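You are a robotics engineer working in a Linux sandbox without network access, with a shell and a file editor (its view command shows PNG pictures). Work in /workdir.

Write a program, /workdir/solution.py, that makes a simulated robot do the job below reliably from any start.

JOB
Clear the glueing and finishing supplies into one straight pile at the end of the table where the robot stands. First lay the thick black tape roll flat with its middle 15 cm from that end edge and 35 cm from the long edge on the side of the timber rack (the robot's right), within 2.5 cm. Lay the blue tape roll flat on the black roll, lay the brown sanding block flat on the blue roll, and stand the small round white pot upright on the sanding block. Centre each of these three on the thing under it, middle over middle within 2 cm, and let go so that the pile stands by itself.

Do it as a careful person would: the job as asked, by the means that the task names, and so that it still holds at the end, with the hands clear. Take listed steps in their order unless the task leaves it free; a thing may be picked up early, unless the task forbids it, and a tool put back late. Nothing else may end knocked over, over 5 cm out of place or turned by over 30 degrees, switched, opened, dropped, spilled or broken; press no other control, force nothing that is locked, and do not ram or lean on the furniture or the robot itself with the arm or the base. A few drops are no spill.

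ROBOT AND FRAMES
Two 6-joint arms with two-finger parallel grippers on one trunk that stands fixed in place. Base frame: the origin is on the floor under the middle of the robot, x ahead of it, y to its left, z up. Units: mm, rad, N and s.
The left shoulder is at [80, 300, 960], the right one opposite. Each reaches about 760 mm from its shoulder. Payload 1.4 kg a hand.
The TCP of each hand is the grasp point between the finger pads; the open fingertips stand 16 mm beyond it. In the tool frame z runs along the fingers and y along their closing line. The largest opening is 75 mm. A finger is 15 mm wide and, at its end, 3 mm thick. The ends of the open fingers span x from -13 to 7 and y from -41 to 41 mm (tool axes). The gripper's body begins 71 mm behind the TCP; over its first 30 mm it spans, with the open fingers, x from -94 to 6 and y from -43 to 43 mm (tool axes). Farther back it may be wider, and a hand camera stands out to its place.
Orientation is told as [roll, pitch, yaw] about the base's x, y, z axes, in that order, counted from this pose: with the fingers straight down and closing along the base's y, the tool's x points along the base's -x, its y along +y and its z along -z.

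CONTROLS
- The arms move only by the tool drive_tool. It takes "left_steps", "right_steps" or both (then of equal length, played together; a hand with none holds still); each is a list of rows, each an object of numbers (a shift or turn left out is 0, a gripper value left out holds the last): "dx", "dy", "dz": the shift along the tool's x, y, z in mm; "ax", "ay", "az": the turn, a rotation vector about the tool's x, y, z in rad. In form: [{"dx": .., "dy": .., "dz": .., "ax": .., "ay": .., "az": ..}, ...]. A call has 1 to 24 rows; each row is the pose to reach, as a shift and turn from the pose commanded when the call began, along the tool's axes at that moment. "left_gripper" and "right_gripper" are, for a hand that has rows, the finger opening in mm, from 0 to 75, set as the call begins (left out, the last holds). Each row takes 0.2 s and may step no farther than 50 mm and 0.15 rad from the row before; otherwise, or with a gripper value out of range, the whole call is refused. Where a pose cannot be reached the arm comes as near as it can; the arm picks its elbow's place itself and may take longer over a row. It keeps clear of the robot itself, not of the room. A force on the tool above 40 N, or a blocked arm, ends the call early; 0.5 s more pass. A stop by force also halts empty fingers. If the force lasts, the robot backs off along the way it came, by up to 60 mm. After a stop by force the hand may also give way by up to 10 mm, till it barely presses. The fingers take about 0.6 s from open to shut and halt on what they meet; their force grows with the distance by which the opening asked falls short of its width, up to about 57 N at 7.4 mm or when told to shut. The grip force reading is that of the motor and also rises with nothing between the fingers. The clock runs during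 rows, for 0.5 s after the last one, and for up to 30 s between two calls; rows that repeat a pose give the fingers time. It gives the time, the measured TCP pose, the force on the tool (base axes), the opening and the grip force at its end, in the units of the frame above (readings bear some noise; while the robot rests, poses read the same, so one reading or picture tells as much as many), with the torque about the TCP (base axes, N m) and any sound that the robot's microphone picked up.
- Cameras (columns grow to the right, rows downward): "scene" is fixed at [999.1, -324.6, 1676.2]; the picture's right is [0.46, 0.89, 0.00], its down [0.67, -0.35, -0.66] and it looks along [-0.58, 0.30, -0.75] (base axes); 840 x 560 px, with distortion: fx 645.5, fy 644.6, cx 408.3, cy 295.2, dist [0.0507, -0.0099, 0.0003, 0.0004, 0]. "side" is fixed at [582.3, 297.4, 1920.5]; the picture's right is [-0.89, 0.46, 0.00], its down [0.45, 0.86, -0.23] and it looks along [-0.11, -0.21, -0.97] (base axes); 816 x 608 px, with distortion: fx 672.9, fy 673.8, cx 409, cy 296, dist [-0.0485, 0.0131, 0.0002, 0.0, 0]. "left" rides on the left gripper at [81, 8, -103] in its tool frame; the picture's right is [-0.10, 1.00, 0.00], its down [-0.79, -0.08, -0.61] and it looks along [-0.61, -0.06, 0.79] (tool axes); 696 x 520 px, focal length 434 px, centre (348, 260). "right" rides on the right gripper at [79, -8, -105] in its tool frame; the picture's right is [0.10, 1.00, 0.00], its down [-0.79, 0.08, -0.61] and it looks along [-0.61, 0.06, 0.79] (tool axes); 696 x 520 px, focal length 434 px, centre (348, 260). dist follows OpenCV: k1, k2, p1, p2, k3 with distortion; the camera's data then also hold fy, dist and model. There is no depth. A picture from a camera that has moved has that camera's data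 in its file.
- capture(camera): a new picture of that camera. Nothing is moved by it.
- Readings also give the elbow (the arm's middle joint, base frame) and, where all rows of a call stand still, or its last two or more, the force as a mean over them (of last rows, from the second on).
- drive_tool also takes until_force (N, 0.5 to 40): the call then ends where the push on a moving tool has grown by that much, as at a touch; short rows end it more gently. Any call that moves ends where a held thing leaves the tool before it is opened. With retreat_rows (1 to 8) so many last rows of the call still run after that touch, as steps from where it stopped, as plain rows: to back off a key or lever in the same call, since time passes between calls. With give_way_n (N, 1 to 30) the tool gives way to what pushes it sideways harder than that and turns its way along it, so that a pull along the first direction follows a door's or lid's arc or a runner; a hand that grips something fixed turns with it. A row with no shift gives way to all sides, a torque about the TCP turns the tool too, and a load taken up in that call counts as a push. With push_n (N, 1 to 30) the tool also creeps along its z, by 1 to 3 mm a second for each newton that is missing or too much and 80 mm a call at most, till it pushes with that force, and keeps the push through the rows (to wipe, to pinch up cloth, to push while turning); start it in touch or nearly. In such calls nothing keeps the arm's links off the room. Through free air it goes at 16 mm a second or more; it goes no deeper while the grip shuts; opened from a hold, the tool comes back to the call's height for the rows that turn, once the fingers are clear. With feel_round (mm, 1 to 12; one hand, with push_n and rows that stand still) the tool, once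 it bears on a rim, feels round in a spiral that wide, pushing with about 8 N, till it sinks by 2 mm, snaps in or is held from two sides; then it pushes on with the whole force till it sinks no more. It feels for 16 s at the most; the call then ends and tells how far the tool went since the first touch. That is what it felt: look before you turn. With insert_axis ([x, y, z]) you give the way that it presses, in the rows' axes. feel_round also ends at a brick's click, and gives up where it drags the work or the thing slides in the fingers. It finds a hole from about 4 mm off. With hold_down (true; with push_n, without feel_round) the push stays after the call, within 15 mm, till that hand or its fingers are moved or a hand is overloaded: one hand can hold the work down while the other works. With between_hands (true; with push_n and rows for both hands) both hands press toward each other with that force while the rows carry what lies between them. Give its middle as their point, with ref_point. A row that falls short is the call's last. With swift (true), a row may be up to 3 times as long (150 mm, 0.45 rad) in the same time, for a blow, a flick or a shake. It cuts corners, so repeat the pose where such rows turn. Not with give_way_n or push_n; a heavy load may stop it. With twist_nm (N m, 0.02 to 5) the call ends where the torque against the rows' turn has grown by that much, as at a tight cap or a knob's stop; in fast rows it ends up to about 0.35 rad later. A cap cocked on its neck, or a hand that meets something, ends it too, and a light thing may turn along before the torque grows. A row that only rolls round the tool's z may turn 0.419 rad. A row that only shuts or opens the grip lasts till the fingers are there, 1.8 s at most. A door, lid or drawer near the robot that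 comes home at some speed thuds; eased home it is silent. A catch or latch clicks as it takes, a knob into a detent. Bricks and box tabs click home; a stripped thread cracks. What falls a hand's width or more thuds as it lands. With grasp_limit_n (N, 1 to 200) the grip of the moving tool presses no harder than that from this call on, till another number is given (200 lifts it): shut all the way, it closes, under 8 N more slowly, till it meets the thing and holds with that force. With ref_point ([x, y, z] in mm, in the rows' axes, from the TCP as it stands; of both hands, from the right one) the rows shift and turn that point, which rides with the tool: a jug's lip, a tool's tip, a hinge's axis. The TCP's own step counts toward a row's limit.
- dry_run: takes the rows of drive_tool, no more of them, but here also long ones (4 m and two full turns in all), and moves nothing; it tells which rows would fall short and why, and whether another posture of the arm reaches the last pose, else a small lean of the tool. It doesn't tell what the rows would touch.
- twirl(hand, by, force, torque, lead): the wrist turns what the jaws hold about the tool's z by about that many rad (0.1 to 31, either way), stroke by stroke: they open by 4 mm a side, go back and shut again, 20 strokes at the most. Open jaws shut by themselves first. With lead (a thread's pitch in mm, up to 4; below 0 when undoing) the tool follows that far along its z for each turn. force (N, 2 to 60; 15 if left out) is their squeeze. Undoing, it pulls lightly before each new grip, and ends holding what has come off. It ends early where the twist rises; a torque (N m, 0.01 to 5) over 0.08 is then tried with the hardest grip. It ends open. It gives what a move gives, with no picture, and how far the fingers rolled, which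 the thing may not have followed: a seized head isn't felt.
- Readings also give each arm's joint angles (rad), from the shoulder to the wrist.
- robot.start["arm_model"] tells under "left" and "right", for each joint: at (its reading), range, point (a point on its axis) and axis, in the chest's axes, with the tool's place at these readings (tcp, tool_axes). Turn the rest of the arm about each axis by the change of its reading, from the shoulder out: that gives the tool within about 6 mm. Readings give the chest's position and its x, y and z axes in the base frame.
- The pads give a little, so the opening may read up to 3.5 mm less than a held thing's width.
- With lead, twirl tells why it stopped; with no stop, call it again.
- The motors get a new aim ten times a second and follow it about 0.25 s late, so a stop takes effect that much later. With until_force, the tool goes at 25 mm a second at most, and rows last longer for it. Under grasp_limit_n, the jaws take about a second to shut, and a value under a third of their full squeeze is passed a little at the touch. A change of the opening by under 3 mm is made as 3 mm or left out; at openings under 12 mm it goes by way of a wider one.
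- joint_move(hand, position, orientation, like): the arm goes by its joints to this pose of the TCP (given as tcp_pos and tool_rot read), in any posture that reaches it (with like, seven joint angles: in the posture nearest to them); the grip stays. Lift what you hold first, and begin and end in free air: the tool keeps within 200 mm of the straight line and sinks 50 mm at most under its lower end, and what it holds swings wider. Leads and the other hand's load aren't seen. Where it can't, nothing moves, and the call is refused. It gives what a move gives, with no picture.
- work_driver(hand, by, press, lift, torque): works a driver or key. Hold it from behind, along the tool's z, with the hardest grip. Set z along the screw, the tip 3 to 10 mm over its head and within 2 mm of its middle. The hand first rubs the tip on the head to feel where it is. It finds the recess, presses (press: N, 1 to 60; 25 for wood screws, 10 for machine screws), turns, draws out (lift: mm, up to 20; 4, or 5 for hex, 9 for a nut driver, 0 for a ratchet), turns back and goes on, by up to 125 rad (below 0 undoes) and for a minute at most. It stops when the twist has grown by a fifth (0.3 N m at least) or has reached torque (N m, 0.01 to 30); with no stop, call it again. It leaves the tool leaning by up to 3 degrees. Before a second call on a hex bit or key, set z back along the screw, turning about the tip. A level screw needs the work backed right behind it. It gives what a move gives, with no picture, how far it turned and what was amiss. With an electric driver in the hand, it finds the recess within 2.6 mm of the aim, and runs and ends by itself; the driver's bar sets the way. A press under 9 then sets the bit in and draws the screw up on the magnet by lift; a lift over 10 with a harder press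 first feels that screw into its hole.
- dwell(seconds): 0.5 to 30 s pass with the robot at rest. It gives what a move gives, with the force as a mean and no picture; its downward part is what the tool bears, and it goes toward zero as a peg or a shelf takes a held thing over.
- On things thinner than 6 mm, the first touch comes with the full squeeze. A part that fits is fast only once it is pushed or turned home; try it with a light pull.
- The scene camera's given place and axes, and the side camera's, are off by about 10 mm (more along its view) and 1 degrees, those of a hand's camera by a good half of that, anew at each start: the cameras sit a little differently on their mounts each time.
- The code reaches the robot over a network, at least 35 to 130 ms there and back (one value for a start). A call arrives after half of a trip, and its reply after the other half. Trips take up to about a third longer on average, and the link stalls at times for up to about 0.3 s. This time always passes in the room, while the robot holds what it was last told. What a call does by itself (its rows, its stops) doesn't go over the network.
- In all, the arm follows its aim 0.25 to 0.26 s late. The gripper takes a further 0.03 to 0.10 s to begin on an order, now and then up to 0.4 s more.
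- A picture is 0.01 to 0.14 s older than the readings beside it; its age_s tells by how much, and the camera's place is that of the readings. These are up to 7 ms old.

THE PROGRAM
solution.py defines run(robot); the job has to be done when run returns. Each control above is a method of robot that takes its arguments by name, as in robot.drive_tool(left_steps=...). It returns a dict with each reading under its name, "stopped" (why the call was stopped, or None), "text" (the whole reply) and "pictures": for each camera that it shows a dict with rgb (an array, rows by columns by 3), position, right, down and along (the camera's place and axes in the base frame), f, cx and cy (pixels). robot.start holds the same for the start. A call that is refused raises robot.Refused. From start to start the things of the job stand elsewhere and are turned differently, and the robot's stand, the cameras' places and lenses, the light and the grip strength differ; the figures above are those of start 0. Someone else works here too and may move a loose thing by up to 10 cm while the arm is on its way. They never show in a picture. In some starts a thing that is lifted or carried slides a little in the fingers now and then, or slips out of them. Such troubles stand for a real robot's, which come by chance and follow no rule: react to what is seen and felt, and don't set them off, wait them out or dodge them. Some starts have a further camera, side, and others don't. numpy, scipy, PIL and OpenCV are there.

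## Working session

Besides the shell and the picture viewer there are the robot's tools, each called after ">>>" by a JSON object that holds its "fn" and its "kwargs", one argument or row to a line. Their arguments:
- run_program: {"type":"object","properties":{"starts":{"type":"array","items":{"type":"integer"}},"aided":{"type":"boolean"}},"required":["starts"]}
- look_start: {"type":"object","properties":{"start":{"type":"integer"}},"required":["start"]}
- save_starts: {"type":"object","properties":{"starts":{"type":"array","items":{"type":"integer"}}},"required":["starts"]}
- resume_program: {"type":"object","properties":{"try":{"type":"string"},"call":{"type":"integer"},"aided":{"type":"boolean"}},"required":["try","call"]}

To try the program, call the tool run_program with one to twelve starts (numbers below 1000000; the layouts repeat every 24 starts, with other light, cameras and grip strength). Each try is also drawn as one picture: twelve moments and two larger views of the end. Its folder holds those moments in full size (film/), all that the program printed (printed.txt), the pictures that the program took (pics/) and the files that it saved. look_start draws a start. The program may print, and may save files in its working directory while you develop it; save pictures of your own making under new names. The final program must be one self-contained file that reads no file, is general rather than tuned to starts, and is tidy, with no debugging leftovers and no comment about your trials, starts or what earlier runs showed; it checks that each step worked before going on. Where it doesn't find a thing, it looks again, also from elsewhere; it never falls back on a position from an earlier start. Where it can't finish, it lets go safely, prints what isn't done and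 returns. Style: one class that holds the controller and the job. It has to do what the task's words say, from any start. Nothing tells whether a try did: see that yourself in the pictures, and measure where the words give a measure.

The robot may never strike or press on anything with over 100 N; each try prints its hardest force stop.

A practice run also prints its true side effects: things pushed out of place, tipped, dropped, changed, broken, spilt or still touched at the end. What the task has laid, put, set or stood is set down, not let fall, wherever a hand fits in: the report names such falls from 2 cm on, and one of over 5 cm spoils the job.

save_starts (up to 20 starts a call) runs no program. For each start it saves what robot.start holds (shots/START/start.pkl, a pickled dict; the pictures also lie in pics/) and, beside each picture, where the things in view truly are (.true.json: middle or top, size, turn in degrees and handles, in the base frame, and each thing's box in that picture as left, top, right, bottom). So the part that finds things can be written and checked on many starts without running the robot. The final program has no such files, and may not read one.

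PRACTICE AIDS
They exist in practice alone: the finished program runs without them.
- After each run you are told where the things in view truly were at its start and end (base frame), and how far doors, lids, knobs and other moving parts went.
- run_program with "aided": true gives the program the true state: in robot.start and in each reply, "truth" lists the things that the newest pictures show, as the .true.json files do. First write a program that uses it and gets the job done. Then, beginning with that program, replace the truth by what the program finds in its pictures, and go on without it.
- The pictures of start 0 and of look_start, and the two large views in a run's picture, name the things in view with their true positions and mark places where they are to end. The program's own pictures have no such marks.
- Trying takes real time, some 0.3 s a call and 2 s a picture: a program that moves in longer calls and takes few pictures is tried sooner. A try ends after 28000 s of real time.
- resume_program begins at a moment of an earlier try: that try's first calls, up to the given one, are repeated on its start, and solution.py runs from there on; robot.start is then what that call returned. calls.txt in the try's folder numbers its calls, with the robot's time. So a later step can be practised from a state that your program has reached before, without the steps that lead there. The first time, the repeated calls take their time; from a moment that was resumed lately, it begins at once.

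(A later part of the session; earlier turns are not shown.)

```bash
cd /workdir && ls && ls dev runs && cat dev/build.sh && cat dev/p0_head.py dev/p1_geom.py
```

```text
dev
kin.py
mont.py
pics
runs
shots
solution.py
start0
summ.py
dev:
base.py
build.sh
col.py
fcal.py
lib.py
ov.py
p0_head.py
p1_geom.py
p2_vision.py
p3_plan.py
p4_job.py
rp.py
suffix.py
t1.py
t2.py
t3.py
t4.py
t5.py
t6.py
t7.py
tile.py

runs:
003_start0
004_start0
005_start1
005_start15
005_start2
005_start23
005_start3
005_start8
#!/bin/bash
# build.sh final | dev | noside
cd /workdir; cat dev/p[0-4]_*.py > solution.py
if [ "$1" != final ]; then echo "NO_SIDE = $([ "$1" = noside ] && echo True || echo False)" >> solution.py; cat dev/suffix.py >> solution.py; fi
python3 -c "import solution" && wc -l solution.py
"""Piles up a black tape roll, a blue tape roll, a sanding block and a pot at the near end of the table.

Lengths are in mm and angles in rad, in the robot's base frame. Every thing has a shape model that is fitted to
the edges in the pictures. All cameras together give the layout; the hand's own camera guides each grip and each
setting down, since the arms' readings are not exact.
"""
from types import SimpleNamespace as Record

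import cv2
import numpy as np
from scipy.ndimage import uniform_filter1d
from scipy.sparse import coo_matrix
from scipy.sparse.csgraph import dijkstra
from scipy.spatial.transform import Rotation

DEG = np.pi / 180
UP = np.array([0.0, 0.0, 1.0])
TOOL_DOWN = np.diag([-1.0, 1.0, -1.0])
HANDS = ("right", "left")
TABLE_TOP = 900.0
FROM_END_EDGE, FROM_LONG_EDGE = 150.0, 350.0

BLACK, BLUE, BLOCK, POT = ORDER = ("black tape roll", "blue tape roll", "sanding block", "white pot")
DRILL, TABLE = "drill", "table"

# Round things: (radius, height) along the outside. wall: radius at which they are pinched; depth: how far the
# fingertips go below the top; opening: finger gap on the way in; held: finger gaps that show a good grip.
SHAPES = {
    BLACK: Record(height=48.0, radius=57.5, profile=[(57.5, 0), (57.5, 48)], core=39.7, wall=46.0,
                  depth=27.0, opening=56.0, held=(13.0, 36.0)),
    BLUE: Record(height=25.0, radius=56.0, profile=[(56.0, 0), (56.0, 25)], core=39.7, wall=46.0,
                 depth=19.0, opening=52.0, held=(12.0, 33.0)),
    BLOCK: Record(height=30.0, radius=63.0, half=np.array([55.0, 31.0]), core=None, wall=0.0,
                  depth=23.0, opening=75.0, held=(54.0, 68.0)),
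    POT: Record(height=45.0, radius=42.0, profile=[(35.3, 0), (36.0, 3), (41.8, 44.7)], core=None,
                wall=38.0, depth=21.0, opening=38.0, held=(1.2, 18.0)),
}
# The drill as boxes (middle, half sizes), with x towards its chuck: battery, handle, head, chuck.
DRILL_BOXES = np.array([[(0, 0, 30), (56, 37, 30)], [(-18, 0, 115), (38, 19, 55)],
                        [(-12, 0, 198), (72, 31, 33)], [(110, 0, 198), (50, 22, 22)]], float)
BLOCK_CHAMFER, POT_INNER_RIM = 3.0, 39.7
CAMERA_PLACE, CAMERA_ROOT = np.array([86.0, 0.0, -114.0]), np.array([-43.0, 0.0, -135.0])

PITCHES = np.arange(24, 59, 2.5) * DEG
HEADINGS = np.arange(-120, 121, 8) * DEG
SLANT = 0.55            # a hand comes in and leaves along a line that leans back by this much per mm of height
HOVER = 20.0            # room under the fingertips, or under a load, before going down
SLACK = 12.0            # what the joints' friction swallows of a lift that follows a descent
IN_PLACE = 10.0         # a thing this near its place is left there
EASY, TOO_HARD = 2.0, 14.0      # costs of a move, as given by `strain`
MOST_MOVES = 24


# ---------------------------------------------------------------- geometry

def turn(vector):
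    return Rotation.from_rotvec(vector).as_matrix()


def turn_vector(matrix):
    return Rotation.from_matrix(matrix).as_rotvec()


def angle_between(axes, other):
    return np.arccos(np.clip(((axes * other).sum((-2, -1)) - 1) / 2, -1, 1))


def length(vectors):
    return np.linalg.norm(vectors, axis=-1)


def wrap(angle, period=2 * np.pi):
    return (angle + period / 2) % period - period / 2


def level(heading):
    """Unit vectors in the table's plane."""
    return np.stack([np.cos(heading), np.sin(heading), np.zeros_like(heading)], -1)


def heading_of(axes):
    return np.arctan2(-axes[..., 0, 1], axes[..., 1, 1])


def tool_axes(heading, pitch):
    """Fingers that close level and point along `heading`, raised from straight down by `pitch`."""
    heading, pitch = np.broadcast_arrays(np.asarray(heading, float), np.asarray(pitch, float))
    ahead, cos, sin = level(heading), np.cos(pitch)[..., None], np.sin(pitch)[..., None]
    return np.stack([-cos * ahead - sin * UP, level(heading + np.pi / 2), sin * ahead - cos * UP], -1)


def body(name, position, heading=0.0):
    """A rigid thing; its position is the middle of its underside."""
    return Record(name=name, position=np.array(position, float), axes=turn(heading * UP))


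def pose_of(position, axes):
    return Record(position=np.array(position, float), axes=np.array(axes, float))


def seen_from(frame, thing):
    """The thing's pose in another pose's coordinates."""
    return Record(name=thing.name, position=(thing.position - frame.position) @ frame.axes,
                  axes=frame.axes.T @ thing.axes)


def carried_by(frame, thing):
    return Record(**{**vars(thing), "position": frame.position + frame.axes @ thing.position,
                     "axes": frame.axes @ thing.axes})


def middle(thing):
    return thing.position + thing.axes[:, 2] * SHAPES[thing.name].height / 2


def circle(radius, height, count):
    return radius * level(np.arange(count) * 2 * np.pi / count) + height * UP


def box_corners(centre, half):
    return np.array(centre) + np.array(half) * [(x, y, z) for x in (-1, 1) for y in (-1, 1) for z in (-1, 1)]


def vertices(name, count):
    """Points in a thing's own frame whose convex hull is its shape."""
    shape = SHAPES[name]
    if name != BLOCK:
        return np.vstack([circle(radius, height, count) for radius, height in shape.profile])
    half = np.r_[shape.half, shape.height / 2]
    return np.vstack([box_corners(half * UP, half - BLOCK_CHAMFER * (1 - face)) for face in np.eye(3)])


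def filled(corners):
    """Points spread over a convex part, given its corners."""
    first, second = np.triu_indices(len(corners), 1)
    between = [corners[first] + (corners[second] - corners[first]) * t for t in (0.25, 0.5, 0.75)]
    points = np.vstack([corners, *between])
    return points[np.unique(np.round(points / 11), axis=0, return_index=True)[1]]


def distance_to(thing, points):
    """Signed distance from points to a thing's solid shape."""
    local = (points - thing.position) @ thing.axes
    if thing.name == TABLE:
        beyond = [local * [-1, -1, 1]]
    elif thing.name == DRILL:
        beyond = [abs(local - centre) - half for centre, half in DRILL_BOXES]
    else:
        shape = SHAPES[thing.name]
        upward = abs(local[..., 2:] - shape.height / 2) - shape.height / 2
        across = abs(local[..., :2]) - shape.half if thing.name == BLOCK else \
            length(local[..., :2])[..., None] - shape.radius
        beyond = [np.concatenate([across, upward], -1)]
    return np.min([length(np.maximum(b, 0)) + np.minimum(b.max(-1), 0) for b in beyond], 0)


def finger_parts(gap):
    """Both fingers as convex parts in the tool's frame."""
    sections = [(-9, 2.5, 15), (-28, 7, -14), (-60, 24, -56), (-94, 24, -70)]
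    parts = []
    for side in (-1, 1):
        rings = [[(x, side * (gap / 2 + y), z) for x in (8, far) for y in (0, thick)] for far, thick, z in sections]
        parts += [np.array(a + b, float) for a, b in zip(rings, rings[1:])]
    return parts


def palm_part(gap):
    return box_corners((-43, 0, -84), (51, max(45, gap / 2 + 24), 18))


def arm_dimensions(model, chest):
    """Link lengths and joint ranges, as angles between the links, from the robot's own description of an arm."""
    point, axis = np.array(model["point"]) + chest, np.array(model["axis"])
    ranges = np.array(model["range"]) - np.array(model["at"])[:, None]
    ahead = np.cross(axis[1], UP)
    wrist = point[6] + axis[6] * ((point[5] - point[6]) @ axis[6])
    links = np.diff([point[1], point[3], point[4], wrist], axis=0)
    rise = np.arctan2(links[:, 2], links @ ahead)
    return Record(base=np.array([*point[0, :2], point[1, 2]]), offset=(point[1] - point[0]) @ ahead,
                  camera=CAMERA_PLACE, links=length(links),
                  wrist=np.array(model["tool_axes"]) @ (wrist - chest - model["tcp"]),
                  ranges=[ranges[1] - rise[0], ranges[3] + rise[0] - rise[1], ranges[4] + rise[1] - rise[2],
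                          np.array(model["range"][5]) - np.pi / 2, np.array(model["range"][6])])


def posture(arm, position, axes):
    """For tool poses: the reserve of reach (below 0: out of reach), and balls (centres, radii) round the links."""
    wrist = position + axes @ arm.wrist
    swing = np.arctan2(*(wrist - arm.base).T[1::-1])
    ahead, across = level(swing), level(swing + np.pi / 2)
    fingers = axes[..., 2]
    sideways = (fingers * across).sum(-1)
    last = fingers - sideways[:, None] * across
    last /= length(last)[:, None]
    shoulder, bend = arm.base + arm.offset * ahead, wrist - arm.links[2] * last
    span = bend - shoulder
    upper, fore, reach = arm.links[0], arm.links[1], length(span)
    lift = np.arccos(np.clip((upper ** 2 + reach ** 2 - fore ** 2) / (2 * upper * reach), -1, 1))
    rise = np.arctan2(span[:, 2], (span * ahead).sum(-1)) + lift
    elbow = shoulder + upper * (np.cos(rise)[:, None] * ahead + np.sin(rise)[:, None] * UP)
    rises = [rise] + [np.arctan2(link[:, 2], (link * ahead).sum(-1)) for link in (bend - elbow, last)]
    under = np.cross(across, last)
    roll = np.arctan2((axes[..., 1] * under).sum(-1), (axes[..., 0] * under).sum(-1))
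    angles = [-rises[0], rises[0] - rises[1], rises[1] - rises[2], np.arcsin(sideways), roll]
    reserve = np.min([upper + fore - reach] + [200 * np.minimum(angle - low, high - angle)
                                               for angle, (low, high) in zip(angles, arm.ranges)], 0)
    chain = [(shoulder, elbow, 8, 42), (elbow, bend, 8, 42), (bend, wrist + 60 * fingers, 5, 34),
             (wrist - 52 * under, wrist - 62 * under, 2, 40)]
    balls = [(a + (b - a) * t, radius) for a, b, count, radius in chain for t in np.linspace(0, 1, count)]
    balls += [(position + axes @ (arm.camera + t * (CAMERA_ROOT - arm.camera)), 8 if t else 19)
              for t in np.linspace(0, 0.8, 7)]
    return reserve, np.stack([centre for centre, _ in balls], 1), np.array([radius for _, radius in balls], float)
```

```bash
cd /workdir && cat dev/p2_vision.py
```

```text
# ---------------------------------------------------------------- pictures

def ramp(values, none, full):
    return np.clip((values - none) / (full - none), 0, 1)


def camera_pose(picture):
    return pose_of(picture["position"], Rotation.from_matrix(
        np.transpose([picture["right"], picture["down"], picture["along"]])).as_matrix())


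def view_of(picture, pose):
    """A picture with its camera; the columns of the pose's axes are right, down and along."""
    rgb = cv2.GaussianBlur(picture["rgb"].astype(np.float32), (0, 0), 0.7)
    return Record(position=pose.position.copy(), axes=pose.axes.copy(), rgb=rgb,
                  free=np.ones(rgb.shape[:2], np.float32), centre=np.array([picture["cx"], picture["cy"]]),
                  focal=np.array([picture["f"], picture.get("fy", picture["f"])]),
                  dist=np.array(picture.get("dist", np.zeros(5)), float))


def project(view, points):
    """Pixels of points, and their depths. What lies behind the camera lands far outside the picture."""
    local = (points - view.position) @ view.axes
    depth = local[..., 2]
    flat = local[..., :2] / np.maximum(depth, 1)[..., None]
    if view.dist.any():
        k1, k2, p1, p2, k3 = view.dist
        x, y = np.clip(flat[..., 0], -1, 1), np.clip(flat[..., 1], -1, 1)
        r2 = x * x + y * y
        flat = flat * (1 + r2 * (k1 + r2 * (k2 + r2 * k3)))[..., None] + np.stack(
            [2 * p1 * x * y + p2 * (r2 + 2 * x * x), p1 * (r2 + 2 * y * y) + 2 * p2 * x * y], -1)
    return np.clip(flat * view.focal + view.centre, -2e4, 2e4), depth


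def sample(image, pixels):
    """Values of an image at pixels; 0 outside it."""
    flat = pixels.reshape(-1, 2).astype(np.float32)
    grid = np.pad(flat, ((0, 512 - len(flat) % 512), (0, 0))).reshape(-1, 512, 2)
    values = cv2.remap(image, grid, None, cv2.INTER_LINEAR).reshape(-1, *image.shape[2:])
    return values[:len(flat)].reshape(pixels.shape[:-1] + image.shape[2:])


def mask_out(view, parts, centres, radii):
    """Marks the robot's own convex parts and balls as hiding the picture."""
    for part in parts:
        pixels, depth = project(view, part)
        if depth.min() > 10:
            cv2.fillConvexPoly(view.free, cv2.convexHull(pixels.astype(np.int32)), 0)
    for pixel, depth, radius in zip(*project(view, centres), radii):
        if depth > 2 * radius:
            cv2.circle(view.free, tuple(pixel.astype(int).tolist()), int(radius * view.focal[0] / depth), 0, -1)
    view.free = cv2.erode(view.free, np.ones((5, 5), np.uint8), borderValue=0)


def tones(rgb):
    """Brightness, blue against yellow, and red against green, all as logarithms."""
    log = np.log(rgb + 6)
    return np.stack([log.mean(-1), log[..., 2] - log[..., :2].mean(-1), log[..., 0] - log[..., 1]], -1)


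def table_tone(view):
    """The colour of the table ahead of the robot, or None if too little of it shows."""
    points = np.stack(np.meshgrid(np.arange(480, 860, 10.0), np.arange(-240, 420, 10.0), TABLE_TOP), -1)
    pixels = project(view, points.reshape(-1, 3))[0]
    seen = tones(sample(view.rgb, pixels[sample(view.free, pixels) > 0.99]))
    if len(seen) < 100:
        return None
    return np.median(seen[seen[:, 0] >= np.percentile(seen[:, 0], 30)], 0)


def likeness(view, wood):
    """For each thing a map, from 0 to 1, of how much a pixel has its colour, judged against the table's."""
    light, blue, red = np.moveaxis(tones(view.rgb) - wood.astype(np.float32), -1, 0)
    is_blue = ramp(blue, 0.33, 0.48) * ramp(red, -0.08, -0.14)
    is_green = ramp(red, -0.12, -0.18) * ramp(blue, 0.12, 0.04)
    dark = np.maximum(ramp(light, -0.85, -1.15), ramp(light, -0.35, -0.55) * ramp(blue, 0.06, 0.12))
    return {BLUE: is_blue, DRILL: is_green, BLACK: dark * ramp(red, -0.16, -0.11) * ramp(red, 0.14, 0.09),
            BLOCK: ramp(red, 0.08, 0.13) * ramp(red, 0.5, 0.4),
            POT: ramp(blue, 0.04, 0.13) * ramp(blue, 0.4, 0.3) * ramp(light, -1.05, -0.7) * ramp(red, -0.16, -0.11),
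            TABLE: ramp(red, -0.06, -0.03) * ramp(red, 0.11, 0.07) * ramp(blue, 0.14, 0.08)
            * ramp(blue, -0.24, -0.15) * ramp(light, -1.0, -0.6)}


def hidden(view, points, things):
    """Which points lie behind one of the things."""
    way = view.position - points
    steps = np.minimum(np.arange(3, 330, 9.0), length(way)[:, None])
    rays = points[:, None] + steps[..., None] * (way / length(way)[:, None])[:, None]
    return np.any([np.zeros(len(points), bool)] + [(distance_to(t, rays) < 0.5).any(1) for t in things], 0)


def normals_of(view, points, tangents, outward):
    """Unit normals in the picture to a curve, on the side that `outward` points to."""
    pixels = project(view, points)[0]
    along = project(view, points + 0.1 * tangents)[0] - pixels
    normals = along[:, ::-1] * [-1, 1] / np.maximum(length(along), 1e-9)[:, None]
    return normals * np.sign((normals * (project(view, points + 0.1 * outward)[0] - pixels)).sum(1))[:, None]


def outline(view, thing):
    """Points on the edges that a thing shows (in its own frame) and the picture's normals that lead out of it.

    Also tells which of them lie on the pot's near rim, where only the brightness changes.
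    """
    def placed(points):
        return thing.position + points @ thing.axes.T

    if thing.name == TABLE:
        steps = np.arange(10, 800, 10.0)[:, None]
        along = np.repeat(np.eye(3)[:2], len(steps), 0)
        points = along * np.tile(steps, (2, 1))
        normals = normals_of(view, placed(points), along @ thing.axes.T, -along[:, [1, 0, 2]] @ thing.axes.T)
        return points, normals, np.zeros(len(points), bool)
    shape, corners = SHAPES[thing.name], vertices(thing.name, 72)
    pixels, depth = project(view, placed(corners))
    if depth.min() < 15:
        return np.zeros((0, 3)), np.zeros((0, 2)), np.zeros(0, bool)
    hull = cv2.convexHull(pixels.astype(np.float32), returnPoints=False)[:, 0]
    sides = pixels[np.roll(hull, -1)] - pixels[hull]
    ends = np.cumsum(length(sides))
    marks = (np.arange(80) + 0.5) * ends[-1] / 80
    side = np.searchsorted(ends, marks)
    left = ((ends[side] - marks) / length(sides)[side])[:, None]
    points = left * corners[hull[side]] + (1 - left) * corners[np.roll(hull, -1)[side]]
    normals = sides[side, ::-1] * [1, -1] / length(sides)[side, None]
    normals *= np.sign(((pixels[hull[side]] - pixels.mean(0)) * normals).sum(1))[:, None]
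    eye = (view.position - thing.position) @ thing.axes - shape.height * UP
    inner = np.zeros((0, 3))
    if shape.core and eye[2] > 0.2 * length(eye):
        inner = circle(shape.core, shape.height, 36)
    if thing.name == POT and eye[2] > 0.2 * length(eye):
        inner = circle(POT_INNER_RIM, shape.height, 72)
        inner = inner[inner[:, :2] @ eye[:2] > 0.3 * POT_INNER_RIM * length(eye[:2])]
        distinct = points[:, 2] > 0.7 * shape.height
        points, normals = points[distinct], normals[distinct]
    inward = -inner * [1, 1, 0] @ thing.axes.T / 40
    normals = np.vstack([normals, normals_of(view, placed(inner), np.cross(thing.axes[:, 2], inward), inward)])
    return np.vstack([points, inner]), normals, (np.arange(len(normals)) >= len(points)) & (thing.name == POT)


def find_edges(view, like, pixels, normals, span, rim=False):
    """Along each normal, the pixel where the colour `like` ends (on a rim: darkens), and if there is such an edge."""
    offsets = np.arange(-span - 2.5, span + 2.6, 0.5)
    lines = pixels[:, None] + normals[:, None] * offsets[:, None]
    rgb, inside, free = sample(view.rgb, lines), sample(like, lines), sample(view.free, lines)
    change = (rgb[:, 6:-4] - rgb[:, 4:-6]) / (rgb.mean((1, 2)) + 15)[:, None, None]
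    grey, rim = change.mean(-1), np.reshape(rim, (-1, 1))
    strength = np.where(rim, (-grey).clip(0), np.hypot(grey, 2.5 * length(change - grey[..., None])))
    score = strength * np.where(rim, inside[:, 10:], inside[:, :-10] * (1 - 0.85 * inside[:, 10:]))
    score *= free[:, :-10] * free[:, 10:]
    rows = np.arange(len(pixels))
    best = (score * (1 - 0.3 * abs(offsets[5:-5]) / span)).argmax(1)
    around = np.clip(best[:, None] + np.arange(-3, 4), 0, strength.shape[1] - 1)
    weights = strength[rows[:, None], around]
    weights = np.maximum(weights - 0.6 * weights.max(1)[:, None], 0) + 1e-9
    offset = (weights * offsets[5:-5][around]).sum(1) / weights.sum(1)
    return pixels + normals * offset[:, None], score[rows, best] > 0.012


def match(view, thing, span, others=()):
    """Pairs the visible points of a thing's outline with edges in the picture."""
    points, normals, rim = outline(view, thing)
    placed = thing.position + points @ thing.axes.T
    pixels = project(view, placed)[0]
    visible = np.all([sample(view.free, pixels + side * normals) > 0.99 for side in (-3, 3)], 0)
    visible &= ~hidden(view, placed, [other for other in others if other.name not in (thing.name, TABLE)])
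    edges, found = find_edges(view, view.like[thing.name], pixels[visible], normals[visible], span, rim[visible])
    near = max(1.5, 0.8 * view.focal[0] / length(thing.position - view.position))
    close = found & (length(edges - pixels[visible]) < near)
    return Record(view=view, thing=thing, points=points[visible][found], normals=normals[visible][found],
                  edges=edges[found], seen=visible.sum() / max(len(visible), 1),
                  support=close.sum() / max(visible.sum(), 1))


def pinned(pairs, thing):
    """A match of a thing's copy, made over to the thing itself."""
    spin = heading_of(thing.axes.T @ pairs.thing.axes)
    spin = np.pi * np.round(spin / np.pi) if thing.name == BLOCK else spin
    return Record(**{**vars(pairs), "thing": thing, "points": pairs.points @ turn(spin * UP).T})


def loose(item, shift, swing, pivot=None):
    """Lets a fit move a camera or thing, by about `shift` along and `swing` about the axes through `pivot`."""
    return Record(item=item, slack=np.r_[np.broadcast_to(shift, 3), np.broadcast_to(swing, 3)].clip(1e-6),
                  pivot=np.array(item.position if pivot is None else pivot, float), moved=np.zeros(6))


def adjust(matches, unknowns, tolerance, rounds=4):
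    """Moves the unknown cameras and things so that the outlines lie on their edges (robust least squares)."""
    slack = np.concatenate([unknown.slack for unknown in unknowns])
    for _ in range(rounds):
        system = np.eye(len(slack))
        pull = -np.concatenate([unknown.moved for unknown in unknowns]) / slack
        for pairs in matches:
            placed = pairs.thing.position + pairs.points @ pairs.thing.axes.T
            pixels, depth = project(pairs.view, placed)
            error = ((pairs.edges - pixels) * pairs.normals).sum(1)
            slope = np.stack([((project(pairs.view, placed + 0.01 * step)[0] - pixels) * pairs.normals).sum(1)
                              for step in np.eye(3)], 1) / 0.01
            jacobian = np.hstack([((unknown.item is pairs.thing) - (unknown.item is pairs.view))
                                  * np.hstack([slope, np.cross(placed - unknown.pivot, slope)])
                                  for unknown in unknowns]) * slack
            noise = np.hypot(1.2, 1.0 * pairs.view.focal[0] / depth)
            weights = 1 / (noise * (1 + (error / tolerance) ** 2)) ** 2
            system += jacobian.T @ (weights[:, None] * jacobian)
            pull += jacobian.T @ (weights * error)
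        for unknown, step in zip(unknowns, (np.linalg.solve(system, pull) * slack).reshape(-1, 6)):
            item, swing = unknown.item, turn(step[3:])
            item.position = unknown.pivot + step[:3] + swing @ (item.position - unknown.pivot)
            item.axes = swing @ item.axes
            unknown.pivot += step[:3]
            unknown.moved += step


def fit(view, thing, shift, swing, others=(), spans=(12, 8, 5, 3, 2.5), pivot=None):
    """Fits one thing's pose to a picture, and returns the last match."""
    unknown = loose(thing, shift, swing, middle(thing) if pivot is None else pivot)
    for span in spans:
        adjust([match(view, thing, span, others)], [unknown], 0.7 * span)
    return match(view, thing, 3, others)


def colour_scores(view, name, places, headings):
    """How well a thing's colour fills its shape, and stops there, if it stood at each of the places."""
    shape = SHAPES[name]
    outward = circle(1, 0, 16)
    rim = shape.radius * outward
    if name == BLOCK:
        rim = np.array([(x, y, 0) for x in (-1, -0.5, 0, 0.5, 1) for y in (-1, -0.4, 0.4, 1)
                        if (abs(x) == 1) != (abs(y) == 1)])
        outward, rim = np.trunc(rim), rim * [*shape.half, 0]
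    axes = Rotation.from_rotvec(headings[:, None] * UP).as_matrix().transpose(0, 2, 1)
    rim, outward = places[:, None] + rim @ axes, outward @ axes
    facing = ((view.position - rim) * outward).sum(-1, keepdims=True) > 0
    top = rim - 8 * outward + shape.height * UP
    wall = np.where(facing, rim - 5 * outward + 0.4 * shape.height * UP, top)
    centre = 0.7 * places[:, None] + 0.3 * rim + shape.height * UP
    halo = rim + 11 * outward + ~facing * shape.height * UP
    inside, outside = ([top, wall], [halo, centre[:, ::2]]) if shape.core else ([top, wall, centre], [halo])
    means = []
    for group, doubt in ((inside, 0.0), (outside, 0.3)):
        pixels = project(view, np.concatenate(group, 1))[0]
        free, like = sample(view.free, pixels), sample(view.like[name], pixels)
        spare = 0.15 * free.shape[1]
        means.append(((free * like).sum(1) + spare * doubt) / (free.sum(1) + spare))
    return means[0] - means[1]


def track(view, thing, shift, swing, others):
    """Fits a copy of a thing that is expected within about `shift` of its pose; None if it is not there."""
    wide = shift * view.focal[0] / length(middle(thing) - view.position)
    result = fit(view, Record(**vars(thing)), 2 * shift, (swing, swing, 0.3 * (thing.name == BLOCK)), others,
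                 np.geomspace(max(wide, 6), 2.5, 6))
    result.merit = result.support * min(1, 0.5 + result.seen)
    return result if result.support > 0.55 and result.seen > 0.18 else None


def locate(view, name, places, swing, others):
    """The best fit of a thing among candidate places in one picture, or None if it is not there."""
    headings = np.arange(0, 180, 15) * DEG if name == BLOCK else np.zeros(1)
    pixels = project(view, places + SHAPES[name].height / 2 * UP)[0]
    places = places[(abs(pixels - view.centre) < view.centre + 80).all(1)]
    if not len(places):
        return None
    scores = np.array([colour_scores(view, name, places, np.full(len(places), h)) for h in headings])
    heading, score = headings[scores.argmax(0)], scores.max(0)
    results = []
    for _ in range(3):
        best = score.argmax()
        result = score[best] > 0.3 and track(view, body(name, places[best], heading[best]), 12, swing, others)
        if result and result.seen > 0.25:
            result.merit += 0.5 * score[best]
            results.append(result)
            if result.merit > 1.1:
                break
        score[length((places - places[best])[:, :2]) < 45] = 0
    return max(results, key=lambda result: result.merit, default=None)


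def grid(centre, half, step, heights=(0,)):
    """Candidate places round a centre."""
    xs, ys = (np.arange(-(h // step), h // step + 1) * step for h in np.broadcast_to(half, 2))
    return np.array(centre, float) + np.stack(np.meshgrid(xs, ys, np.array(heights, float)), -1).reshape(-1, 3)


def locate_table(views):
    """The table as a frame at its near right corner, from the two lines along which the wood ends."""
    steps, across = np.arange(0, 700, 12.0), np.arange(-260, 261, 4.0)
    best = None
    for heading in np.arange(-8, 8.1, 1) * DEG:
        origin, axes = np.array([420.0, -380.0, TABLE_TOP]), turn(heading * UP)
        corner, total = origin.copy(), []
        for normal, along, start in ((axes[:, 0], axes[:, 1], 120), (axes[:, 1], axes[:, 0], 30)):
            points = origin + across[:, None, None] * normal + (start + steps)[:, None] * along
            score = 0
            for view in views:
                pixels = [project(view, points + side * normal)[0] for side in (6, 14, -6, -14)]
                free = np.prod([sample(view.free, p) for p in pixels], 0)
                wood = [sample(view.like[TABLE], p) for p in pixels]
                score = score + (free * (np.minimum(*wood[:2]) - np.maximum(*wood[2:]))).clip(-0.1).sum(1)
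            corner += across[score.argmax()] * normal
            total.append(score.max())
        if best is None or sum(total) > sum(best[0]):
            best = total, body(TABLE, corner, heading)
    return best[1] if min(best[0]) > 5 else None


def locate_drill(views):
    """The pose at which the drill's green shell and its dark ends best cover their colours, or None."""
    shell = [(x, 24 * np.cos(a), 198 + 24 * np.sin(a)) for x in (-52, -30, 20, 42) for a in np.arange(0, 6, np.pi / 4)]
    shell += [(x, y, 50) for x in (-44, -15, 15, 42) for y in (-27, 27)]
    ends = [(x, y, 198) for x in (-80, -72, 60, 96, 108) for y in (-9, 9)]
    ends += [(x, y, 12) for x in (-52, 52) for y in (-33, 33)]

    def best_of(places, headings):
        axes = Rotation.from_rotvec(headings[:, None] * UP).as_matrix().transpose(0, 2, 1)
        score = 0
        for points, colour, weight in ((shell, DRILL, 1), (ends, BLACK, 0.5)):
            covered, shown = 0, 0.2 * len(points)
            for view in views:
                pixels = project(view, places[:, None, None] + np.array(points, float) @ axes)[0]
                free = sample(view.free, pixels)
                covered, shown = covered + (free * sample(view.like[colour], pixels)).sum(-1), shown + free.sum(-1)
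            score = score + weight * covered / shown
        place, heading = np.nonzero(score > score.max() - 0.03)
        mean = np.angle(np.exp(1j * headings[heading]).sum())
        return score.max(), body(DRILL, places[place].mean(0), mean)

    places = grid((620, 60, TABLE_TOP), (260, 560), 10)
    green = sum(sample(view.like[DRILL], project(view, places + (198 + up) * UP)[0])
                for view in views for up in (-15, 0, 15))
    if green.max() < 1:
        return None
    _, rough = best_of(places[np.argsort(-green)[:300]], np.arange(0, 360, 12) * DEG)
    score, drill = best_of(grid(rough.position, 18, 3), heading_of(rough.axes) + np.arange(-15, 16, 3) * DEG)
    return drill if score > 0.4 else None


def calibrate_on_fingers(view, gap):
    """Corrects the pose of a hand's camera, given in the tool's frame, until the fingers' outline fits."""
    corners = np.array([(7, 21.3, -50), (7, 6.35, -14), (7, 1.75, 12.3), (7, -0.9, 12.3), (-8.4, 0, 14.3),
                        (-42, 0, -35)]) + [0, gap / 2, 0]
    points, tangents = [], []
    for side in (1, -1):
        line = corners * [1, side, 1]
        for a, b, count in zip(line, line[1:], (12, 8, 3, 5, 12)):
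            points.append(a + (b - a) * np.linspace(0.15, 0.85, count)[:, None])
            tangents.append(np.tile(side * (b - a) / length(b - a), (count, 1)))
    points, tangents = np.vstack(points), np.vstack(tangents)
    light = tones(view.rgb)[..., 0]
    dark = ramp(light - np.percentile(light, 75), -0.25, -0.6)
    tool, camera = pose_of(np.zeros(3), np.eye(3)), loose(view, 5, 0.5 * DEG)
    for span in (60, 40, 25, 15, 8, 5, 3, 3):
        pixels = project(view, points)[0]
        along = project(view, points + 0.1 * tangents)[0] - pixels
        normals = along[:, ::-1] * [-1, 1] / length(along)[:, None]
        edges, found = find_edges(view, dark, pixels, normals, span)
        adjust([Record(view=view, thing=tool, points=points[found], normals=normals[found], edges=edges[found])],
               [camera], 0.7 * span)
    return np.mean(found & (length(edges - pixels) < 1.5)) > 0.7
```

```bash
cd /workdir && cat dev/p3_plan.py dev/suffix.py
```

```text
# ---------------------------------------------------------------- planning

def holds_for(name):
    """Ways to hold a thing, as tool poses in its frame: round things by their wall, the block across its width."""
    shape = SHAPES[name]
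    spots = [(-back, 0) for back in (0, 12, 24)] if name == BLOCK else [(0, side * shape.wall) for side in (-1, 1)]
    spots, pitches = np.tile(spots, (len(PITCHES), 1)), np.repeat(PITCHES, len(spots))
    heights = shape.height - shape.depth + 15 * np.cos(pitches) + 7 * np.sin(pitches)
    holds = pose_of(np.c_[spots, heights], tool_axes(0, pitches))
    holds.cost = 0.4 * ((pitches - 36 * DEG) / (20 * DEG)) ** 2 - spots[:, 0] / 50
    return holds


def chosen(poses, index):
    return pose_of(poses.position[index], poses.axes[index])


def tool_poses(holds, frame, headings):
    """Tool poses [hold, heading] for a thing that stands at `frame`, turned about its own axis to each heading."""
    spins = frame.axes @ turn((headings - heading_of(frame.axes))[:, None] * UP)
    return pose_of(frame.position + np.einsum("hij,sj->shi", spins, holds.position), spins @ holds.axes[:, None])


def raised(pose, height):
    """A tool pose drawn up and back along the way in."""
    return pose_of(pose.position + height * (UP - SLANT * level(heading_of(pose.axes))), pose.axes)


def hand_points(gap):
    return np.vstack([filled(part) for part in finger_parts(gap) + [palm_part(gap)]])


def strain(hand, poses, points, obstacles, table_counts=False):
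    """The cost of tool poses: about 0 where all is easy, 1 where reach or room gets tight, and steeply rising."""
    position, axes = poses.position.reshape(-1, 3), poses.axes.reshape(-1, 3, 3)
    reserve, centres, radii = posture(hand.arm, position - hand.shift, hand.lean.T @ axes)
    reached = reserve > -8
    position, axes = position[reached], axes[reached]
    centres = position[:, None] + (centres[reached] + hand.shift - position[:, None]) @ hand.lean.T
    spread = position[:, None] + points @ axes.transpose(0, 2, 1)
    room = 1.8 * (centres[..., 2] - radii - TABLE_TOP).min(1)
    if table_counts:
        room = np.minimum(room, 1.2 * (spread[..., 2].min(1) - TABLE_TOP))
    for thing in obstacles:
        near = distance_to(thing, position) < 190
        room = np.minimum(room, (distance_to(thing, centres) - radii).min(1))
        room[near] = np.minimum(room[near], distance_to(thing, spread[near]).min(1))
    cost = np.exp((8 - reserve.clip(-40)) / 4)
    cost[reached] += np.exp((12 - room) / 6)
    return cost.reshape(poses.position.shape[:-1])


def effort(hand, poses, thing, obstacles):
    """The cost of going down to, or coming up from, each of the tool poses at a thing."""
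    shape = SHAPES[thing.name]
    around = [other for other in obstacles if other.name != thing.name and not rests_on(thing, other)]
    cost = sum(strain(hand, raised(poses, up), hand_points(shape.opening), around) for up in (0, shape.depth + HOVER))
    bearing = np.arctan2(*np.moveaxis(poses.position - hand.arm.base, -1, 0)[1::-1])
    return cost + 0.3 * (wrap(heading_of(poses.axes) - bearing) / (45 * DEG)) ** 2


def route(hand, start, goal, points, obstacles):
    """Tool poses from start to goal: the cheapest way through a lattice of raised and drawn-in versions of the line."""
    swing = turn_vector(goal.axes @ start.axes.T)
    share = np.linspace(0, 1, int(max(length(goal.position - start.position) / 25, length(swing) / 0.15)) + 2)
    line = start.position + share[:, None] * (goal.position - start.position)
    inward = (hand.arm.base - line) * [1, 1, 0]
    ups, ins = np.arange(-5, 9) * 18.0, np.arange(-2, 11) * 22.0
    nodes = line[:, None, None] + ups[:, None, None] * UP + ins[:, None] * (inward.T / length(inward)).T[:, None, None]
    axes = np.broadcast_to((turn(share[:, None] * swing) @ start.axes)[:, None, None], (*nodes.shape, 3))
    cost = 1 + 6 * strain(hand, pose_of(nodes, axes), points, obstacles, True)
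    if hand.load:
        cost += (nodes[..., 2] - TABLE_TOP).clip(0) / 25
    states = np.concatenate([nodes, 0 * nodes[..., :1] + 100 * length(swing) * share[:, None, None, None]], -1)
    index = np.arange(cost.size).reshape(cost.shape)
    padded, states, cost = np.pad(index, 1, mode="edge"), states.reshape(-1, 4), cost.ravel()
    around = np.lib.stride_tricks.sliding_window_view(padded, (3, 3, 3)).reshape(-1, 27)
    first, second = np.unique(np.c_[np.repeat(index.ravel(), 27), around.ravel()], axis=0).T
    weights = (1 + length(states[first] - states[second])) * (cost[first] + cost[second])
    begin, end = index[[0, -1], np.argmin(abs(ups)), np.argmin(abs(ins))]
    following = dijkstra(coo_matrix((weights, (first, second))), indices=end, return_predecessors=True)[1]
    way = [begin]
    while way[-1] != end:
        way.append(following[way[-1]])
    steps = np.c_[states[way, :3], share[np.unravel_index(way, index.shape)[0]]]
    steps = np.vstack([steps[0], *np.linspace(steps[:-1], steps[1:], 5, axis=1)[:, 1:]])
    steps = uniform_filter1d(np.pad(steps, ((3, 3), (0, 0)), mode="edge"), 7, axis=0, mode="nearest")
    return pose_of(steps[:, :3], turn(steps[:, 3:] * swing) @ start.axes)


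def gap_between(thing, other):
    """The level distance between two things' outlines; below 0 where one reaches over the other."""
    def flat(item):
        return body(item.name, [*item.position[:2], 0], heading_of(item.axes))

    rim = filled(vertices(thing.name, 16)) * [1, 1, 0] + 12 * UP
    return distance_to(flat(other), flat(thing).position + rim @ flat(thing).axes.T).min()


def top_of(thing):
    return thing.position + SHAPES[thing.name].height * thing.axes[:, 2]


def lowest(thing):
    return thing.position[2] + (vertices(thing.name, 24) @ thing.axes[2]).min()


def tilt_of(thing):
    return np.arccos(min(thing.axes[2, 2], 1))


def rests_on(thing, other):
    return other.name != DRILL and thing.position[2] > other.position[2] + 12 and gap_between(thing, other) < 2


# ================================================================ development only
import pickle as _pickle, time as _time, traceback as _traceback, copy as _copy
_NAMES = {BLACK: 'duct tape', BLUE: 'masking tape', BLOCK: 'sanding block', POT: 'glue pot'}
_SHORT = {BLACK: 'black', BLUE: 'blue', BLOCK: 'block', POT: 'pot'}
np.set_printoptions(precision=1, suppress=True, linewidth=200)


class _Spy:
    def __init__(s, robot):
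        s.r = robot; s.Refused = robot.Refused; s.start = dict(robot.start); s.truth = {}; s.n = 0; s.shots = []; s.log = []
        if NO_SIDE:
            s.start['pictures'] = {k: v for k, v in s.start['pictures'].items() if k != 'side'}
        s.take(robot.start)
    def take(s, rep):
        for t in rep.get('truth') or []: s.truth[t['name']] = t
        return rep
    def capture(s, camera):
        s.n += 1; rep = s.take(s.r.capture(camera=camera))
        s.shots.append((s.n, camera, {k: v for k, v in rep['pictures'][camera].items() if k != 'rgb'})); return rep
    def drive_tool(s, **a):
        s.n += 1; rep = s.take(s.r.drive_tool(**a)); h = 'left' if 'left_steps' in a else 'right'
        rows = a[h + '_steps']; s.log.append((s.n, a, {k: v for k, v in rep.items() if k not in ('text', 'truth', 'pictures')}))
        extra = [l for l in rep['text'].split('\n') if not l.startswith(('left', 'right', 'chest', 'clock', 'truth'))]
        print('  #%d %s n=%d d=%.0f %s -> %s F%s gap %.1f %.0fN t=%.0f %s %s' % (s.n, h, len(rows), np.linalg.norm([rows[-1][k] for k in ('dx', 'dy', 'dz')]),
              {k: v for k, v in a.items() if not k.endswith('steps')}, np.array(rep[h + '_tcp_pos']), np.array(rep[h + '_ft_force']), rep[h + '_finger_gap'], rep[h + '_finger_force'], rep['clock'], (rep['stopped'] or '')[:90], ' | '.join(e for e in extra if e != rep['stopped'])[:200]))
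        return rep


class _Job(PileJob):
    dumps = []
    def observe(s, cameras, names):
        state = _copy.deepcopy({k: v for k, v in vars(s).items() if k != 'robot'})
        state['readings'] = {k: v for k, v in state['readings'].items() if k not in ('pictures', 'truth', 'text')}
        s.robot.shots = []; t = _time.process_time()
        views = super().observe(cameras, names)
        s.dumps.append(dict(state=state, cameras=list(cameras), names=list(names), shots=s.robot.shots, truth=_copy.deepcopy(s.robot.truth)))
        line = ' obs%d #%d' % (len(s.dumps) - 1, s.robot.n)
        for v in views:
            if v.hand: line += ' %s lean%s shift%s' % (v.camera[0], turn_vector(v.hand.lean) / DEG, v.hand.shift)
        print(line, 'cpu %.1f' % (_time.process_time() - t))
        for n in names:
            if n not in s.things: print('     %s LOST' % _SHORT[n], s.robot.truth.get(_NAMES[n], '')); continue
            th = s.things[n]; line = '     %s %s tilt %.1f' % (_SHORT[n], middle(th), np.arccos(min(1, th.axes[2, 2])) / DEG)
            tr = s.robot.truth.get(_NAMES[n])
            if tr: line += ' ERR%s truetilt %s' % (middle(th) - tr['centre'], tr.get('tilt'))
            if n in s.loads():
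                l = s.loads()[n].load; line += ' inhand%s' % middle(l)
            print(line, ' '.join('%s %.2f/%.2f' % (v.camera[:2], m.support, m.seen) for v in views for m in [match(v, th, 3, s.obstacles())]))
        return views
    def find_room(s, views):
        super().find_room(views); tr = s.robot.truth
        print(' table', s.table and (s.table.position, round(heading_of(s.table.axes) / DEG, 1)), 'near table end' in tr and np.array(tr['near table end']['top']) - [140, 450, 0],
              'drill', s.drill and (s.drill.position, round(heading_of(s.drill.axes) / DEG)), tr.get('number 5 battery pack', {}).get('centre'), '')
    def next_move(s, name):
        t = _time.process_time(); m = super().next_move(name)
        if m.hand: print('MOVE for', _SHORT[name], ':', _SHORT[m.name], m.hand.name, '->', m.target.position, 'cost %.1f' % m.cost, 'hold', m.hold.position, 'pitch %.0f heading %.0f' % (np.arcsin(m.hold.axes[0, 0, 2]) / DEG, m.heading / DEG), 'cpu %.1f' % (_time.process_time() - t))
        return m
    def hover(s, move):
        r = super().hover(move); print('HOVER', r and 'cost %.1f pitch %.0f heading %.0f' % (r.cost, np.arcsin(r.hold.axes[0, 0, 2]) / DEG, r.heading / DEG)); return r
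    def reach_in(s, move):
        r = super().reach_in(move); print('REACH', r); return r
    def pick(s, move):
        r = super().pick(move); print('PICK', r); return r
    def put(s, *a, **k):
        r = super().put(*a, **k); print('PUT', r); return r


def run(robot):
    spy = _Spy(robot); job = _Job(spy)
    try:
        job.work()
    except Exception:
        print(_traceback.format_exc())
    finally:
        _pickle.dump(dict(dumps=job.dumps, log=spy.log), open('dump.pkl', 'wb'))
```

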